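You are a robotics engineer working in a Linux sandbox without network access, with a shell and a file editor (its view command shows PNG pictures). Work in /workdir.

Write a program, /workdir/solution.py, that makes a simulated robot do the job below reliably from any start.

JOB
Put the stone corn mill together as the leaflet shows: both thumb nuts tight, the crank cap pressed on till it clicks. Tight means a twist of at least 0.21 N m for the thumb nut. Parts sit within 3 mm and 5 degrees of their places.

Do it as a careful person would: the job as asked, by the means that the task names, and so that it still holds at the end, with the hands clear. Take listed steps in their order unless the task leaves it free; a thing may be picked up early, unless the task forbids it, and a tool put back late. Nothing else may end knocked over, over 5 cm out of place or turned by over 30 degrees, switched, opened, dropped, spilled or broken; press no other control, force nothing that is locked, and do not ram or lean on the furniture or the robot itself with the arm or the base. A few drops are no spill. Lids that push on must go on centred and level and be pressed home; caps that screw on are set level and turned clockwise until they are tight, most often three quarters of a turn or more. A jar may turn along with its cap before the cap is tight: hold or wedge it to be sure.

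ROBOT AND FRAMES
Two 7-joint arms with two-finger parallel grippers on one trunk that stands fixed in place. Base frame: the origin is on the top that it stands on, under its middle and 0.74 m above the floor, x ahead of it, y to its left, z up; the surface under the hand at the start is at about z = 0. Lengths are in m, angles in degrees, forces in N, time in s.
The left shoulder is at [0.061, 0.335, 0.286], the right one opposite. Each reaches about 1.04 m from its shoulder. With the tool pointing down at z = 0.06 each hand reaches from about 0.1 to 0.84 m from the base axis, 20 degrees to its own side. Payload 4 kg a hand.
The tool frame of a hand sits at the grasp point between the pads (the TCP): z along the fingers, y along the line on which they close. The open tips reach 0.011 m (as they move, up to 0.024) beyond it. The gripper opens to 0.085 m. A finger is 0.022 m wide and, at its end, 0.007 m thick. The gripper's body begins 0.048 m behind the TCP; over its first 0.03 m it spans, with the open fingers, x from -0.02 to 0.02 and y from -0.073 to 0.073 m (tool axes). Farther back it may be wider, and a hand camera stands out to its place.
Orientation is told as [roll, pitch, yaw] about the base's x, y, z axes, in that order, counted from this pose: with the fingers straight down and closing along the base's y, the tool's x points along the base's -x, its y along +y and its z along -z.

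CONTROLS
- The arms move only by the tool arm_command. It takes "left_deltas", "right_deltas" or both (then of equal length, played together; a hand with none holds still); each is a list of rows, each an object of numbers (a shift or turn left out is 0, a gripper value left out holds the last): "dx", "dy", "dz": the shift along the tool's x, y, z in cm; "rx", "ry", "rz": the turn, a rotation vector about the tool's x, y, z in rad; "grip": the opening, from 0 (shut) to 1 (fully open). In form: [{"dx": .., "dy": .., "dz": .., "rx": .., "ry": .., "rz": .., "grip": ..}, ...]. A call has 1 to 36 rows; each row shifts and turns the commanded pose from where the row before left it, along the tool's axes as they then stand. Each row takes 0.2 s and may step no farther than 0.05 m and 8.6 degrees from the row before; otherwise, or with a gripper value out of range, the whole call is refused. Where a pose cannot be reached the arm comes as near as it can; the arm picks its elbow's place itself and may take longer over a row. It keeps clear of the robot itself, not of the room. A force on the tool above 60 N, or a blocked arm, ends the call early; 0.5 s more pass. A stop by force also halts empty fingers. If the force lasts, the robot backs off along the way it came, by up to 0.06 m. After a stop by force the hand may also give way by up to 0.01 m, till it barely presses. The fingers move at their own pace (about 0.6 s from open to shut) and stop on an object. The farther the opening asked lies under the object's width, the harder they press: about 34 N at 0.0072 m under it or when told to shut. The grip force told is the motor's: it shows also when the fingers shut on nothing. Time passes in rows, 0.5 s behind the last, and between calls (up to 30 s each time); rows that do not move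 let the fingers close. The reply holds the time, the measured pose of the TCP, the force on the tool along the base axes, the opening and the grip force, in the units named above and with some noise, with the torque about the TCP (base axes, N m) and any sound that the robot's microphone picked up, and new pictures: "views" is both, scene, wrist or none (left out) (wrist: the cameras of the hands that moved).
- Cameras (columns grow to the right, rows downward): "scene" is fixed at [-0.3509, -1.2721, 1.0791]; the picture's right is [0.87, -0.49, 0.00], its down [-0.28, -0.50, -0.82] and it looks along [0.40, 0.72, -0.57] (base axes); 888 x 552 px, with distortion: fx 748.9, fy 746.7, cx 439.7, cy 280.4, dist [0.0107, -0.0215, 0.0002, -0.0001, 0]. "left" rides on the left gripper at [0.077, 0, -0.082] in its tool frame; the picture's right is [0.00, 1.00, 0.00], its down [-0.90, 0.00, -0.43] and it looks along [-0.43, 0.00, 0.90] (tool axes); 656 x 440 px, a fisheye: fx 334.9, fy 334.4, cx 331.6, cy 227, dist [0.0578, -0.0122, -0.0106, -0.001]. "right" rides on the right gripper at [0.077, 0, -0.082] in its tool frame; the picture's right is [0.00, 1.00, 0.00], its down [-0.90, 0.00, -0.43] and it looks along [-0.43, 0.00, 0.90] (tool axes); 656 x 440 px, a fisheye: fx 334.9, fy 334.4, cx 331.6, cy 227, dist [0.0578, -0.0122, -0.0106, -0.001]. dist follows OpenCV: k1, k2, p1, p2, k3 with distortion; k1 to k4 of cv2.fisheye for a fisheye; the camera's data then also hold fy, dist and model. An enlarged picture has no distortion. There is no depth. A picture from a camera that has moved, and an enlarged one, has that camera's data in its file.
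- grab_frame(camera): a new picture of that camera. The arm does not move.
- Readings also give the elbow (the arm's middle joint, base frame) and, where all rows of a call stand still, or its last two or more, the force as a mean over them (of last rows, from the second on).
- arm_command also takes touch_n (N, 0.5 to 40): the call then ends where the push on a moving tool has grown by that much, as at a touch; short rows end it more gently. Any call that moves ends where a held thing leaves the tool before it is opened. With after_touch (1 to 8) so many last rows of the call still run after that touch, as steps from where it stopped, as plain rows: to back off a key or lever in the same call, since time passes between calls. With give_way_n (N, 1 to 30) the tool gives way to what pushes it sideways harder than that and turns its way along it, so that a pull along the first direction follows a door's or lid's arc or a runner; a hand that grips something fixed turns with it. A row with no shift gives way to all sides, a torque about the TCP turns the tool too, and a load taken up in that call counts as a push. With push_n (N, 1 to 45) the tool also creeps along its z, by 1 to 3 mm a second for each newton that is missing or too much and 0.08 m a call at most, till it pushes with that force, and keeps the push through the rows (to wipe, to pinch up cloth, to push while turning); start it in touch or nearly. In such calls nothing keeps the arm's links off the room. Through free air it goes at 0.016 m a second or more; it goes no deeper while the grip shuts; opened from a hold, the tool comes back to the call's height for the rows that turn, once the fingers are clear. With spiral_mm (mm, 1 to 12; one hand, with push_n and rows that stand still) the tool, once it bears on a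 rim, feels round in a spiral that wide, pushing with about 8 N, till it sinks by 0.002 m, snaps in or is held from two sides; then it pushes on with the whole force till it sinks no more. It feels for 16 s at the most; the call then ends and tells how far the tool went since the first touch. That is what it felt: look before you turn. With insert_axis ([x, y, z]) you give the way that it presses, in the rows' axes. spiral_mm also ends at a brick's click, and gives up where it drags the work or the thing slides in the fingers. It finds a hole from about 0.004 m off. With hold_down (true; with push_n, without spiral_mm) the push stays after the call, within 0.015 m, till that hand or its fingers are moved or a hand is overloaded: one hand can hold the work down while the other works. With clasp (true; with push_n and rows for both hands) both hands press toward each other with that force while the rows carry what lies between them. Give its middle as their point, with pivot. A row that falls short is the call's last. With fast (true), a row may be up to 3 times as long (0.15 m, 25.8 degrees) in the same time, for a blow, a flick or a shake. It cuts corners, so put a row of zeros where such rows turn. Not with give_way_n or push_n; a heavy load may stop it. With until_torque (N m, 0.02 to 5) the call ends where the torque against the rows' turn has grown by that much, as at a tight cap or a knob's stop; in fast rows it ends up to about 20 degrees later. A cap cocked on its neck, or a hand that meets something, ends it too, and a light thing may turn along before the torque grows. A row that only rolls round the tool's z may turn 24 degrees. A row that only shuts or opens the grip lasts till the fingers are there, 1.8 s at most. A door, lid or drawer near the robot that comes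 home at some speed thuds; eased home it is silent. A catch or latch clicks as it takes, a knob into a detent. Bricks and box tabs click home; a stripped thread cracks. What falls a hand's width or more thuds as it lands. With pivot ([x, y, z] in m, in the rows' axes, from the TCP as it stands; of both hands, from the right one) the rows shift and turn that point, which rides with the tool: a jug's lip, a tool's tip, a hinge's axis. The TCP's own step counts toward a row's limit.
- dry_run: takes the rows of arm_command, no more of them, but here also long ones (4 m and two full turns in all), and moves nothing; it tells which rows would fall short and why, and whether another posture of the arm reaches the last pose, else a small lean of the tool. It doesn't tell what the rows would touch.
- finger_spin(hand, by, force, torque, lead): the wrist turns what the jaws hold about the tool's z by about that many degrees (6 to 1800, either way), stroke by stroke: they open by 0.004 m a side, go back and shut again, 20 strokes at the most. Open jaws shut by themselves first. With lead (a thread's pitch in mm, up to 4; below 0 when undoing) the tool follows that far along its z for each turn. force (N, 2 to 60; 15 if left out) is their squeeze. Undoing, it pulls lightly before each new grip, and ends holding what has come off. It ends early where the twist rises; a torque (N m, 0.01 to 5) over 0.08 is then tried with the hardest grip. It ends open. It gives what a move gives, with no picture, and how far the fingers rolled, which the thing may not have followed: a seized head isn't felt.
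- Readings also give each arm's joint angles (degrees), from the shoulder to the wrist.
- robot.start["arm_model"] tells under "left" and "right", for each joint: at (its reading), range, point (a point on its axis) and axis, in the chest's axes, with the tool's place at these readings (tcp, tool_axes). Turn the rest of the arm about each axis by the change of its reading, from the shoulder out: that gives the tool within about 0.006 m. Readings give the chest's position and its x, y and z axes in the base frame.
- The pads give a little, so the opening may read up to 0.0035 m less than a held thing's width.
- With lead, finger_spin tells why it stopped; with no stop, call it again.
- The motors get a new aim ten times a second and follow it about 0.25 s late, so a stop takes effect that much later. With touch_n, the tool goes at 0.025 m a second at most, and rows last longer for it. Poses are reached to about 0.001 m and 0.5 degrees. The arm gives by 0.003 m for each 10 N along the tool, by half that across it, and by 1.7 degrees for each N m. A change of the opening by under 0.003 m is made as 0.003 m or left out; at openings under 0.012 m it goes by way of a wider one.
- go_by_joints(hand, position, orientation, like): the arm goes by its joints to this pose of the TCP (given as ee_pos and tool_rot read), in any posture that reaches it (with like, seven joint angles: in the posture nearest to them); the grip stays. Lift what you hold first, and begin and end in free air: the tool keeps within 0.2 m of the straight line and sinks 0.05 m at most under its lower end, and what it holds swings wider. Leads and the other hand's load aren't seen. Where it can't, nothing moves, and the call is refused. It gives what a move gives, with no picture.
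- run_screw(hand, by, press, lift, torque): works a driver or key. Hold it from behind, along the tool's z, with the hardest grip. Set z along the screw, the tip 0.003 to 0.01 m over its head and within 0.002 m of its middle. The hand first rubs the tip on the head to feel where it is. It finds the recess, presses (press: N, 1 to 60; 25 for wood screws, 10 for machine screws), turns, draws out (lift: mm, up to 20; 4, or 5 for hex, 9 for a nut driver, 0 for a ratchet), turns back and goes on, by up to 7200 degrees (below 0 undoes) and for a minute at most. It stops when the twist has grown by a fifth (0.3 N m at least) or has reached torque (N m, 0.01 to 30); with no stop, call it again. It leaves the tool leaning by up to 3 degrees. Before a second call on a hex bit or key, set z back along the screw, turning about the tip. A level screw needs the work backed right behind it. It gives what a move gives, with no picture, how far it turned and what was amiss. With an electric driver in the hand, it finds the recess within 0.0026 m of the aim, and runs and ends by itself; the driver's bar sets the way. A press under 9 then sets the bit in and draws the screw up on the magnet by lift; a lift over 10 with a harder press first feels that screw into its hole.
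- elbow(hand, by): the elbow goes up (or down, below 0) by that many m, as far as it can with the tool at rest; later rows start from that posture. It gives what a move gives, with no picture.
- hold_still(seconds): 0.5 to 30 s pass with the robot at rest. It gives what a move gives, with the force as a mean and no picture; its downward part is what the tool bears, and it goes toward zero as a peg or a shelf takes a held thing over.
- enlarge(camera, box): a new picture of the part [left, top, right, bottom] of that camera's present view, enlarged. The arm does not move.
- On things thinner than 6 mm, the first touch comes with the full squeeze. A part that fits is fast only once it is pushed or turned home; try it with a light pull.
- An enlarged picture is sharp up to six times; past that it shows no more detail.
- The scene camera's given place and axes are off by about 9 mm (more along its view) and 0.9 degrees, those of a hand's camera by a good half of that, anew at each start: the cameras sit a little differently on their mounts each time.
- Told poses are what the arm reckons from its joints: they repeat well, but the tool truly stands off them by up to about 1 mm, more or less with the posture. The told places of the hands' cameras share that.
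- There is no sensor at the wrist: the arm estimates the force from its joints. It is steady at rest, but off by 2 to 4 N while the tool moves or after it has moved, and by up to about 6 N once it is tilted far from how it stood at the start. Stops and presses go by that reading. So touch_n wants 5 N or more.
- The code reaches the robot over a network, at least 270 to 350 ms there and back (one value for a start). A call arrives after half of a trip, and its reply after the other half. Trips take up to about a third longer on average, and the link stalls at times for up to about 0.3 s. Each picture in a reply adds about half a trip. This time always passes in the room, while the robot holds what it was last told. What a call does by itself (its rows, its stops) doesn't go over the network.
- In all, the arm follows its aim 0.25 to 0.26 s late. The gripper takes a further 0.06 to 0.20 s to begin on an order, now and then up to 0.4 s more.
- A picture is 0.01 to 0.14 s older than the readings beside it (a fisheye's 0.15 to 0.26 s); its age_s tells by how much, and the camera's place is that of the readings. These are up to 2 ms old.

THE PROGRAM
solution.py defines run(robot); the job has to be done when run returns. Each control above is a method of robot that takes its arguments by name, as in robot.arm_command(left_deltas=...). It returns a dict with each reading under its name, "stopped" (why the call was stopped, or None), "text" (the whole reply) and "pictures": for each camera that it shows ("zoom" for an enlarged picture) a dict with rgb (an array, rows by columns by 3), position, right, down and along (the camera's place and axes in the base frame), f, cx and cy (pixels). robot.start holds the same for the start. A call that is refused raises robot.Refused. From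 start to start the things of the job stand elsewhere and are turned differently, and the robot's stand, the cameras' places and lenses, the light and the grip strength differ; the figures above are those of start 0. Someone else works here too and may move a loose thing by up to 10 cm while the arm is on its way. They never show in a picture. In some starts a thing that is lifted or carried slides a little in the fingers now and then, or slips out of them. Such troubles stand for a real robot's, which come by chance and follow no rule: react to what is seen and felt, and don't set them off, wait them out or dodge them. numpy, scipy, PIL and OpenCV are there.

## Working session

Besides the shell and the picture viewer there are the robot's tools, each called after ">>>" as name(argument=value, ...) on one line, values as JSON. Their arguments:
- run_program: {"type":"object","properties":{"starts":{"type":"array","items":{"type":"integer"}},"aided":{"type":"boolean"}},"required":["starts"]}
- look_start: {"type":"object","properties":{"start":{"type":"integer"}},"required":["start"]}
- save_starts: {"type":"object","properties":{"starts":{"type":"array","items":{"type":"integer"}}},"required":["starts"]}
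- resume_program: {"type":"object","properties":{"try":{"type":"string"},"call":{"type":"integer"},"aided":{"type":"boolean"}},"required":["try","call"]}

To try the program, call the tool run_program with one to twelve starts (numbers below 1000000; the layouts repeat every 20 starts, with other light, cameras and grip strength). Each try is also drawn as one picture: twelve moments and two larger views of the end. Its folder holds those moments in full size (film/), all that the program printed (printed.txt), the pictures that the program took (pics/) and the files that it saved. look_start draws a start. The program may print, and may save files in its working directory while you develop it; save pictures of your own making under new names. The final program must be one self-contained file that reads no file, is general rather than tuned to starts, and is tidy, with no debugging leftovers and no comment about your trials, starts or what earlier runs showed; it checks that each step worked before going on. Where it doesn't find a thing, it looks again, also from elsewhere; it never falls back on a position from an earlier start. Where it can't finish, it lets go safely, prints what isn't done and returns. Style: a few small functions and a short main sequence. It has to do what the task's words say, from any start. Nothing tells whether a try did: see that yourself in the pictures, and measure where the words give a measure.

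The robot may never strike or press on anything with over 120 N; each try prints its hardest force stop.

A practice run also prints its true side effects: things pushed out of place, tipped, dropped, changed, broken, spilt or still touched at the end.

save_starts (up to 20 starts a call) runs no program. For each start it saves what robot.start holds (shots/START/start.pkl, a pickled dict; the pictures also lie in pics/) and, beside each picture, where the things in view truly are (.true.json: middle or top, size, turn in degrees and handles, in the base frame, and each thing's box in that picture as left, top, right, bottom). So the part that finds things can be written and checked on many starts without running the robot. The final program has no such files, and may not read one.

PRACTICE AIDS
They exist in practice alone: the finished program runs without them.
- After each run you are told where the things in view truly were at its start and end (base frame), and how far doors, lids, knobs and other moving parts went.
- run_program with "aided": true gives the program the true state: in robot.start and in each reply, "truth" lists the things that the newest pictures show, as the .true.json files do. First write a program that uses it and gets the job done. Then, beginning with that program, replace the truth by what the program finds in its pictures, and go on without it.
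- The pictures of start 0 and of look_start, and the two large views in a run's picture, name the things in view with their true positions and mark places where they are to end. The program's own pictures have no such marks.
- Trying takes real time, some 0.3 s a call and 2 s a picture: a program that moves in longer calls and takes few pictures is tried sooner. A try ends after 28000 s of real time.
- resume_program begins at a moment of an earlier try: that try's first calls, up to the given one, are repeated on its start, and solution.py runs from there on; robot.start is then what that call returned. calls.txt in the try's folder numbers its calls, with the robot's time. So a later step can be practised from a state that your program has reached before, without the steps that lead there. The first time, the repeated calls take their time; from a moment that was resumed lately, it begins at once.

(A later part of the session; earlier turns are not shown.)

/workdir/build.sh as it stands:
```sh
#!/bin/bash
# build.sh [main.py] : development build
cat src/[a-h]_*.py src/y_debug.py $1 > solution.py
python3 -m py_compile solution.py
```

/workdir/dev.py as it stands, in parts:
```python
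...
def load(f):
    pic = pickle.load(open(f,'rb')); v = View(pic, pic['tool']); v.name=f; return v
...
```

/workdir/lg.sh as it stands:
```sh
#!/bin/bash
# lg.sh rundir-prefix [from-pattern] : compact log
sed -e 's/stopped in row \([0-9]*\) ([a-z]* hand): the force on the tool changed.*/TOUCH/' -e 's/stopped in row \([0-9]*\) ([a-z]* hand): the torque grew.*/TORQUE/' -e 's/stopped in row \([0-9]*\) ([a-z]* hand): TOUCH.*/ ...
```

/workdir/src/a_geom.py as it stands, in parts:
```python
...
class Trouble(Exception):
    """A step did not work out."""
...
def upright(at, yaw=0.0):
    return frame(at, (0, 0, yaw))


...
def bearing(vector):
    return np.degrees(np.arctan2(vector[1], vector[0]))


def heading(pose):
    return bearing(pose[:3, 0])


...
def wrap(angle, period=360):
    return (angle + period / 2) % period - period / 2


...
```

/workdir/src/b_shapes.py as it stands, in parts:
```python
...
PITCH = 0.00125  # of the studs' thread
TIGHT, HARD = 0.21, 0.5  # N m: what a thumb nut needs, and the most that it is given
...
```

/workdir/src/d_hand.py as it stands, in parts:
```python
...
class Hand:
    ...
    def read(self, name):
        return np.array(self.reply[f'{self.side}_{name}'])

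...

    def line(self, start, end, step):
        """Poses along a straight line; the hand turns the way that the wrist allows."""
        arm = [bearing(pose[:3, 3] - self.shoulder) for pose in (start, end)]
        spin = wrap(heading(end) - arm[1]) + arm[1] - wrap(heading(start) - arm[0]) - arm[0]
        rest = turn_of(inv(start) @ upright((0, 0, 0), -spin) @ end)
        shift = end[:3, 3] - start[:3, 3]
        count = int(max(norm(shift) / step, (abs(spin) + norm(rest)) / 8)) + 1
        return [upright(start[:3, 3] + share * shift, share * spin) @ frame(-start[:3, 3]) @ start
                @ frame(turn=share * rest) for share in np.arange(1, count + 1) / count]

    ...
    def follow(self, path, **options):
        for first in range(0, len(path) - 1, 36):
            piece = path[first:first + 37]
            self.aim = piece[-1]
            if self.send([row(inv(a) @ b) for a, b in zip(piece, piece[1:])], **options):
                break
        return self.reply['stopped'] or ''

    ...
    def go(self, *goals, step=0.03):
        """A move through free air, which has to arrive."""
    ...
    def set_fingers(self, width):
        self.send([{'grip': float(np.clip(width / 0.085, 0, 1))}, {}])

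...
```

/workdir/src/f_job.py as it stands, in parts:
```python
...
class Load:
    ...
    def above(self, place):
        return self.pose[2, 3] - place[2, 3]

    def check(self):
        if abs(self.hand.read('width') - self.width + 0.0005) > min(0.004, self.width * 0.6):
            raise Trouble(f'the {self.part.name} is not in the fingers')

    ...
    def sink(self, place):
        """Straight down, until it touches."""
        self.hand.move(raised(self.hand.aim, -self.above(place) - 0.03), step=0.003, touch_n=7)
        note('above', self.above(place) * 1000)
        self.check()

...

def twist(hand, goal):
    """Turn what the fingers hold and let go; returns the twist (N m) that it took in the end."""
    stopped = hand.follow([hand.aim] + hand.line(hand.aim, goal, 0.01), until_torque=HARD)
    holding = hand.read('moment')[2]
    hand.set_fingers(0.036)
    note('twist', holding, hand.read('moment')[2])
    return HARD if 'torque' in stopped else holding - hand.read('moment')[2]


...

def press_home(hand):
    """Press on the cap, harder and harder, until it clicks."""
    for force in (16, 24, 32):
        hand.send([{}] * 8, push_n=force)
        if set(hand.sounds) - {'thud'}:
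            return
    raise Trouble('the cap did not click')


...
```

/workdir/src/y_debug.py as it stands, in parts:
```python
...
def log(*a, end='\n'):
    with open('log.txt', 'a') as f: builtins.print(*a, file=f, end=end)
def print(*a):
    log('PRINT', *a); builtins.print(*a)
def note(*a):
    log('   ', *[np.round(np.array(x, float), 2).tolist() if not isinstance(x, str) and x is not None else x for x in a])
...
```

>>> resume_program(try="030_start102", call=349, aided=true)

```text
start 102: the program ran to its end; ended at 1030 s after 137 calls; force stops 0; side effects: ml nut0 is still touched; picture: runs/033_start102/film.png
truly, at the start (base frame, m): masa pan middle [0.469, 0.311, 0.027], turned -137.0 degrees; mill spindle middle [0.482, 0.125, 0.097], turned -90.0 degrees; lower millstone middle [0.278, 0.312, 0.029], turned -173.0 degrees; upper millstone middle [0.277, 0.14, 0.03], turned -90.0 degrees; feed worm middle [0.372, -0.199, 0.041], turned -10.0 degrees; spacer sleeve middle [0.291, -0.309, 0.03], turned 37.0 degrees; spacer sleeve middle [0.453, -0.262, 0.03], turned -4.0 degrees; mill hopper middle [0.493, -0.357, 0.035], turned 0.0 degrees; mill crank middle [0.262, -0.382, 0.034], turned -149.0 degrees; thumb nut middle [0.254, -0.05, 0.021], turned -77.0 degrees; thumb nut middle [0.267, -0.161, 0.021], turned 177.0 degrees; crank cap middle [0.223, -0.138, 0.02], turned 92.0 degrees; mill foot middle [0.372, -0.04, 0.078], turned -90.0 degrees; white parts board middle [0.372, -0.04, 0.024], turned -90.0 degrees; mill leaflet middle [0.676, -0.061, 0.133], turned -89.0 degrees
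truly, at the end (base frame, m): masa pan middle [0.372, -0.04, 0.045], turned 178.0 degrees; mill spindle middle [0.373, -0.04, 0.115], turned -96.0 degrees; lower millstone middle [0.373, -0.04, 0.083], turned -158.0 degrees; upper millstone middle [0.374, -0.04, 0.104], turned -75.0 degrees; feed worm middle [0.374, -0.04, 0.129], turned 5.0 degrees; spacer sleeve middle [0.372, -0.136, 0.104], turned 66.0 degrees; mill hopper middle [0.372, -0.04, 0.145], turned 90.0 degrees; mill crank middle [0.262, -0.382, 0.034], turned -149.0 degrees; thumb nut middle [0.372, 0.056, 0.136], turned -26.0 degrees; thumb nut middle [0.267, -0.161, 0.021], turned 177.0 degrees; crank cap middle [0.223, -0.138, 0.02], turned 92.0 degrees; mill foot middle [0.372, -0.04, 0.078], turned -90.0 degrees; white parts board middle [0.372, -0.04, 0.024], turned -90.0 degrees; mill leaflet middle [0.676, -0.061, 0.133], turned -89.0 degrees; red salsa jar middle [0.252, -0.535, 0.036], turned -100.0 degrees; green salsa jar middle [0.272, -0.625, 0.036], turned -98.0 degrees
18.0 plain; 18.0; 18.0; 18.0; 18.0; 18.0; 19.0; slow; 19.0; 20.0; closing while turning 0.43; 20.0; 20.0; 20.0; 20.0; 20.0; 20.0; 21.0; 21.0; closing while turning 0.55; 21.0; 21.0; 21.0; 21.0; 21.0; 21.0; 21.0; 22.0; fast closing; 22.0; 22.0; 22.0; 23.0; 23.0; 23.0; 23.0; 23.0;
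```

```bash
cd /workdir && cat > st4.py <<'EOF'
import glob,re,sys,collections
n=0; ev=collections.Counter()
for f in sorted(sum([glob.glob(f'runs/{p}*/log.txt') for p in sys.argv[1:]],[])):
    L=open(f).read().split('\n')
    if not any('===== pan' in l for l in L): continue
    n+=1; part=None; out=[]
    for i,l in enumerate(L):
        m=re.search(r'===== (?!recover)(.*)',l)
        if m: part=m.group(1)
        if l.startswith('PRINT') and ('slipped' in l or 'not in the fingers' in l):
            now=[x for x in L[i+1:i+4] if x.startswith('NOW')]
            z=re.search(r'p\[\S+ \S+ (\S+)\]',[x for x in L[:i] if x.startswith('#')][-1]).group(1)
            out.append(f"{part} z{z} "+'/'.join(re.search(r', (\S+)\] yaw \S+ tilt (\S+)',x).expand(r'\1:\2') for x in now))
    end=[l for l in L if l.startswith('PRINT')]
    ok = end and 'assembled' in end[-1]
    if out or not ok: print(f[5:17],'OK ' if ok else 'BAD',' | '.join(out), '' if ok else [e[6:50] for e in end[:-1]][:3])
print(n)
EOF
python3 st4.py 01 02
```

```text
014_start40/ BAD lower stone 2.0 z61.8  ['the lower stone is not in the fingers', 'the crank does not show on its seat']
014_start41/ BAD  ['the right arm did not arrive (stopped in row']
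014_start43/ BAD  ['the right arm did not arrive (stopped in row']
014_start53/ BAD  ['the left arm did not arrive (stopped in row ']
015_start41/ BAD lower stone z278.9 0.029:0/0.03:0 | thumb nut z62.3 0.021:0/0.021:0 ['the spindle does not go down', 'the part slipped out of the fingers', 'the part slipped out of the fingers']
015_start43/ OK  pan z220.5 0.027:0 | upper stone z170.5 0.083:0/0.03:0 | thumb nut z61.3 0.021:0/0.021:0 
015_start65/ BAD  ['the left arm did not get where it was to go', 'the left arm did not get where it was to go', 'the thumb nut does not get tight']
015_start77/ BAD  ['the sleeve is not where it was', 'the left arm did not get where it was to go', 'the left arm did not get where it was to go']
019_start65/ OK  lower stone z279.4 0.029:0/0.03:0 
020_start100 BAD lower stone z278.3 0.032:143/0.03:0 ['the part slipped out of the fingers', 'the lower stone is not where it was', 'the lower stone is not where it was']
020_start103 OK  thumb nut z259.1 0.021:0/0.021:0 | thumb nut z204.2 0.021:0/0.136:0 
020_start106 OK  cap z53.4 0.02:0 
020_start107 BAD worm z192.3 0.028:51 ['the part slipped out of the fingers', 'the worm is not where it was', 'the worm is not where it was']
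020_start108 OK  lower stone z61.1 0.029:0/0.03:0 
020_start110 OK  pan z228.5 0.027:0 | lower stone z174.2 0.029:0/0.03:0 | thumb nut z62.6 0.136:0/0.021:0 
022_start100 OK  pan z236.9 0.027:0 | thumb nut z113.0 0.021:0/0.136:0 
022_start103 OK  thumb nut z89.1 0.021:0/0.021:0 | crank z148.6 0.034:0/0.02:0 | crank z254.1 0.034:0/0.02:0 
022_start106 OK  pan z212.5 0.027:0 
022_start107 OK  upper stone z205.9 0.083:0/0.03:0 | worm z94.0 0.041:0 
022_start110 OK  crank z162.7 0.034:0/0.02:0 
022_start116 OK  hopper z192.7 0.035:0 
024_start204 BAD thumb nut z41.1 0.021:0/0.136:0 | thumb nut z203.9 0.021:0/0.136:0 ['the thumb nut is not in the fingers', 'the part slipped out of the fingers', 'the cap did not click']
024_start211 OK  thumb nut z179.3 0.021:0/0.021:0 
47
```

```bash
cd /workdir && W=210 ./lg.sh 024_start204 '===== cap' | head -70
```

```text
    ===== cap
== state 425 after call 425
#426 t1126 r {'grip': 34.0} p[373.8,-40.9,255.1] d[-0.3,-0.5,0.1] F[0,1,0] w33.3 ey-0.23  
#427 t1130 r  p[324.2,-224.5,104.9] d[0.2,-0.5,0.8] F[0,1,1] w33.3 ey-0.28  
    (o428) [true-seen [-0.8,-0.1,0.0] tilt 0 yaw 2 seen 0]    locate 0.69 [-2.23,-2.91] 0.0
#429 t1132 r  p[322.1,-226.9,104.7] d[0.3,0.0,-0.2] F[1,1,1] w33.3 ey-0.28  
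#430 t1136 r {'touch_n': 10} p[321.8,-227.0,39.3] d[0.0,-0.1,0.2] F[0,1,0] w33.3 ey-0.24  
#431 t1137 r {'grip': 0.0} p[321.9,-227.0,39.3] d[0.1,-0.1,0.1] F[1,1,0] w21.6 ey-0.24  
#432 t1139 r  p[321.9,-226.8,59.4] d[0.1,0.2,0.2] F[0,1,1] w21.6 ey-0.25  
#433 t1143 r  p[375.2,-40.4,256.9] d[1.1,-0.8,0.6] F[0,1,1] w20.4 ey-0.24  
    (o434) [true-seen [9.2,9.7,0.7] tilt 32 yaw 19 seen 30]    in hand 0.12 [-0.42,-0.1,-0.7] [-0.01,0.37,0.0]
#435 t1146 r  p[395.9,-61.4,256.7] d[0.2,-0.3,0.1] F[0,1,1] w20.4 ey-0.25  
    (o436)    locate 0.69 [2.05,-1.06] 1.53
#437 t1147 r  p[374.6,-41.0,256.3] d[0.2,-0.3,-0.4] F[0,1,0] w20.4 ey-0.24  
#438 t1152 r {'touch_n': 7} p[375.1,-40.3,212.2] d[0.6,0.5,25.6] F[0,1,2] w20.4 ey-0.23 TOUCH
    above -4.1
#439 t1154 r {'push_n': 16} p[376.1,-38.7,210.9] d[1.0,1.6,-1.3] F[0,1,17] w20.4 ey-0.23  
    TEXT []
#440 t1157 r {'push_n': 24} p[376.2,-38.4,210.9] d[0.1,0.3,0.0] F[0,1,24] w20.4 ey-0.23  
    TEXT []
#441 t1159 r {'push_n': 32} p[376.7,-37.2,210.5] d[0.6,1.4,-0.4] F[-1,0,32] w20.4 ey-0.23  
    TEXT []
PRINT the cap did not click
NOW crank cap [0.386,-0.027,0.193] yaw 19.0 tilt 31
    ===== recover cap
== state 442 after call 442
#443 t1161 l {'grip': 85.0} p[399.7,300.2,339.7] d[-0.3,0.2,-0.2] F[1,2,0] w84.8 ey0.37  
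#444 t1162 l  p[399.7,300.2,339.7] d[0.0,0.0,0.0] F[1,2,0] w84.8 ey0.37  
#445 t1164 r {'grip': 32.4} p[376.7,-37.0,210.7] d[0.0,0.2,0.2] F[0,1,0] w32.5 ey-0.23  
#446 t1166 r  p[375.2,-40.0,262.9] d[-1.5,-3.0,-17.1] F[0,1,0] w32.5 ey-0.24  
#447 t1168 r {'grip': 85.0} p[375.3,-40.0,262.5] d[0.1,0.0,-0.4] F[0,1,0] w85.1 ey-0.24  
#448 t1169 r  p[375.5,-39.7,250.0] d[0.2,0.3,0.0] F[1,1,1] w85.1 ey-0.24  
    (o449) [true-seen [11.2,12.3,-50.9] tilt 143 yaw -105 seen -0]    seated 0.33 [4.47,4.39,-2.09] [-0.07,-0.02,-0.0]
#450 t1171 r {'grip': 85.0} p[375.6,-39.8,250.1] d[0.2,0.1,0.1] F[1,1,1] w85.1 ey-0.24  
#451 t1174 r  p[362.2,-80.3,291.8] d[0.1,-0.1,-0.2] F[0,1,0] w85.1 ey-0.26  
#453 t1177 r  p[362.1,-230.3,292.4] d[-0.2,-0.1,0.4] F[0,1,1] w85.1 ey-0.29  
#455 t1180 r  p[362.1,-380.4,292.3] d[-0.4,-0.2,0.3] F[1,2,0] w85.1 ey-0.30  
#457 t1184 r  p[400.2,-500.0,340.2] d[0.2,0.1,0.2] F[0,2,0] w85.1 ey-0.32  
#458 t1185 l {'grip': 85.0} p[399.9,300.1,339.6] d[0.2,-0.1,-0.1] F[1,2,0] w84.8 ey0.37  
#459 t1189 l  p[362.7,-0.1,291.2] d[0.7,0.1,-0.8] F[2,3,2] w84.8 ey0.28  
#461 t1193 l  p[361.7,150.2,291.1] d[-0.1,0.4,-0.9] F[2,2,1] w84.8 ey0.35  
#463 t1196 l  p[361.7,300.1,291.9] d[0.1,0.3,-0.1] F[1,2,0] w84.8 ey0.37  
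    found 0.2 None None
#465 t1199 l {'grip': 85.0} p[361.7,300.1,291.9] d[0.1,0.2,-0.1] F[1,2,1] w84.8 ey0.37  
#466 t1203 l  p[302.1,-0.8,252.4] d[0.1,-0.6,0.4] F[1,2,0] w84.8 ey0.29  
#468 t1207 l  p[302.1,150.1,252.1] d[0.3,0.3,0.1] F[2,2,3] w84.8 ey0.37  
#470 t1210 l  p[302.5,299.5,251.7] d[0.9,-0.3,-0.3] F[2,1,1] w84.8 ey0.38  
#472 t1214 l  p[400.6,300.0,340.4] d[0.6,0.1,0.4] F[1,2,1] w84.8 ey0.37  
#473 t1215 r {'grip': 85.0} p[400.2,-499.8,340.2] d[0.1,0.3,0.1] F[0,2,0] w85.1 ey-0.32  
#474 t1220 r  p[300.5,-80.4,252.5] d[-1.6,-0.2,0.5] F[0,1,1] w85.1 ey-0.27  
#476 t1223 r  p[302.3,-230.4,252.4] d[0.0,-0.2,0.4] F[0,1,0] w85.1 ey-0.30  
#478 t1227 r  p[302.8,-380.1,252.2] d[0.3,0.1,0.2] F[0,2,0] w85.1 ey-0.29  
    found 0.2 None None
#480 t1231 r  p[399.6,-499.7,340.1] d[-0.4,0.4,0.1] F[-1,2,1] w85.1 ey-0.31  
#481 t1233 l {'grip': 85.0} p[400.6,300.0,340.4] d[0.4,0.1,0.3] F[1,1,1] w84.8 ey0.37  
#482 t1237 l  p[432.4,-0.1,331.2] d[0.4,-0.0,-0.8] F[1,0,0] w84.8 ey0.26  
#484 t1240 l  p[432.1,149.3,331.6] d[0.3,-0.6,-0.4] F[2,1,2] w84.8 ey0.34  
#486 t1244 l  p[431.6,300.0,332.0] d[-0.0,0.1,0.0] F[2,1,2] w84.8 ey0.37  
#488 t1247 l  p[400.3,299.7,339.9] d[0.3,-0.2,-0.1] F[2,3,1] w84.8 ey0.37  
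#489 t1248 r {'grip': 85.0} p[399.5,-499.7,340.1] d[-0.4,0.3,0.1] F[-1,2,1] w85.1 ey-0.31  
#490 t1253 r  p[431.3,-79.9,333.1] d[-0.8,0.2,1.1] F[0,1,0] w85.1 ey-0.23  
#492 t1257 r  p[432.1,-229.8,332.2] d[-0.2,0.3,0.2] F[0,2,0] w85.1 ey-0.28  
#494 t1260 r  p[432.8,-379.5,332.4] d[0.3,0.6,0.4] F[0,2,0] w85.1 ey-0.30  
    found 0.2 None None
    ===== cap
== state 495 after call 495
PRINT the cap was not found
NOW crank cap [0.388,-0.023,0.144] yaw -105.0 tilt 143
    ===== recover cap
== state 496 after call 496
```

```bash
cd /workdir && cp -r src src_bak3 && python3 - <<'EOF'
s=open('src/d_hand.py').read()
s=s.replace("def line(self, start, end, step):","def line(self, start, end, step, pace=8):")
s=s.replace("(abs(spin) + norm(rest)) / 8)) + 1","(abs(spin) + norm(rest)) / pace)) + 1")
s=s.replace('"""Poses along a straight line; the hand turns the way that the wrist allows."""','"""Poses along a line, at most `step` m and `pace` degrees apart; the hand turns the way that the wrist allows."""')
open('src/d_hand.py','w').write(s)
s=open('src/f_job.py').read()
a=s.index('def twist(');b=s.index('def press_home')
s=s[:a]+'''def twist(hand, goal, pace):
    """Turn what the fingers hold and let go; returns the twist (N m) that it took in the end."""
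    stopped = hand.follow([hand.aim] + hand.line(hand.aim, goal, 0.01, pace), until_torque=HARD)
    holding = hand.read('moment')[2]
    hand.set_fingers(0.036)
    note('twist', holding, hand.read('moment')[2])
    return HARD if 'torque' in stopped else holding - hand.read('moment')[2]


def tighten(load, seat):
    """Run a nut down its stud in half turns, then go on in short, slow strokes until it is tight."""
    hand, middle = load.hand, bearing(seat[:3, 3] - load.hand.shoulder)

    def holding(gap, turn):
        return seat @ upright((0, 0, max(gap, 0)), middle + turn - heading(seat @ inv(load.held))) @ inv(load.held)

    gap, down, twists = load.above(seat), False, []
    load.bench.load = None  # once on the thread it cannot be put back
    for stroke in range(60):
        start = wrap(heading(hand.pose) - middle)
        end, pace = (start - 45, 1.5) if down else (-90, 8)
        torque = twist(hand, holding(gap - PITCH * (start - end) / 360, end), pace)
        gap -= PITCH * (start - wrap(heading(hand.pose) - middle)) / 360
        note('stroke', gap * 1000, torque)
        twists += [torque] * down
        if twists.count(HARD) >= 3 or (len(twists) >= 14 and max(twists) > TIGHT):  # weak fingers need many strokes
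            return
        down = down or gap < -0.0005 or (gap < 0.002 and torque > TIGHT)
        hand.go(holding(gap, 90 - 9 * (stroke % 4) * down))  # the grip falls on other ribs each time
        hand.set_fingers(0)
        load.check()
    raise Trouble('the thumb nut does not get tight')


'''+s[b:]
s=s.replace("-self.above(place) - 0.03), step=0.003","-self.above(place) - 0.06), step=0.003")
open('src/f_job.py','w').write(s)
EOF
grep -n "0.06), step" src/f_job.py; ./build.sh
```

```text
161:        self.hand.move(raised(self.hand.aim, -self.above(place) - 0.06), step=0.003, touch_n=7)
```

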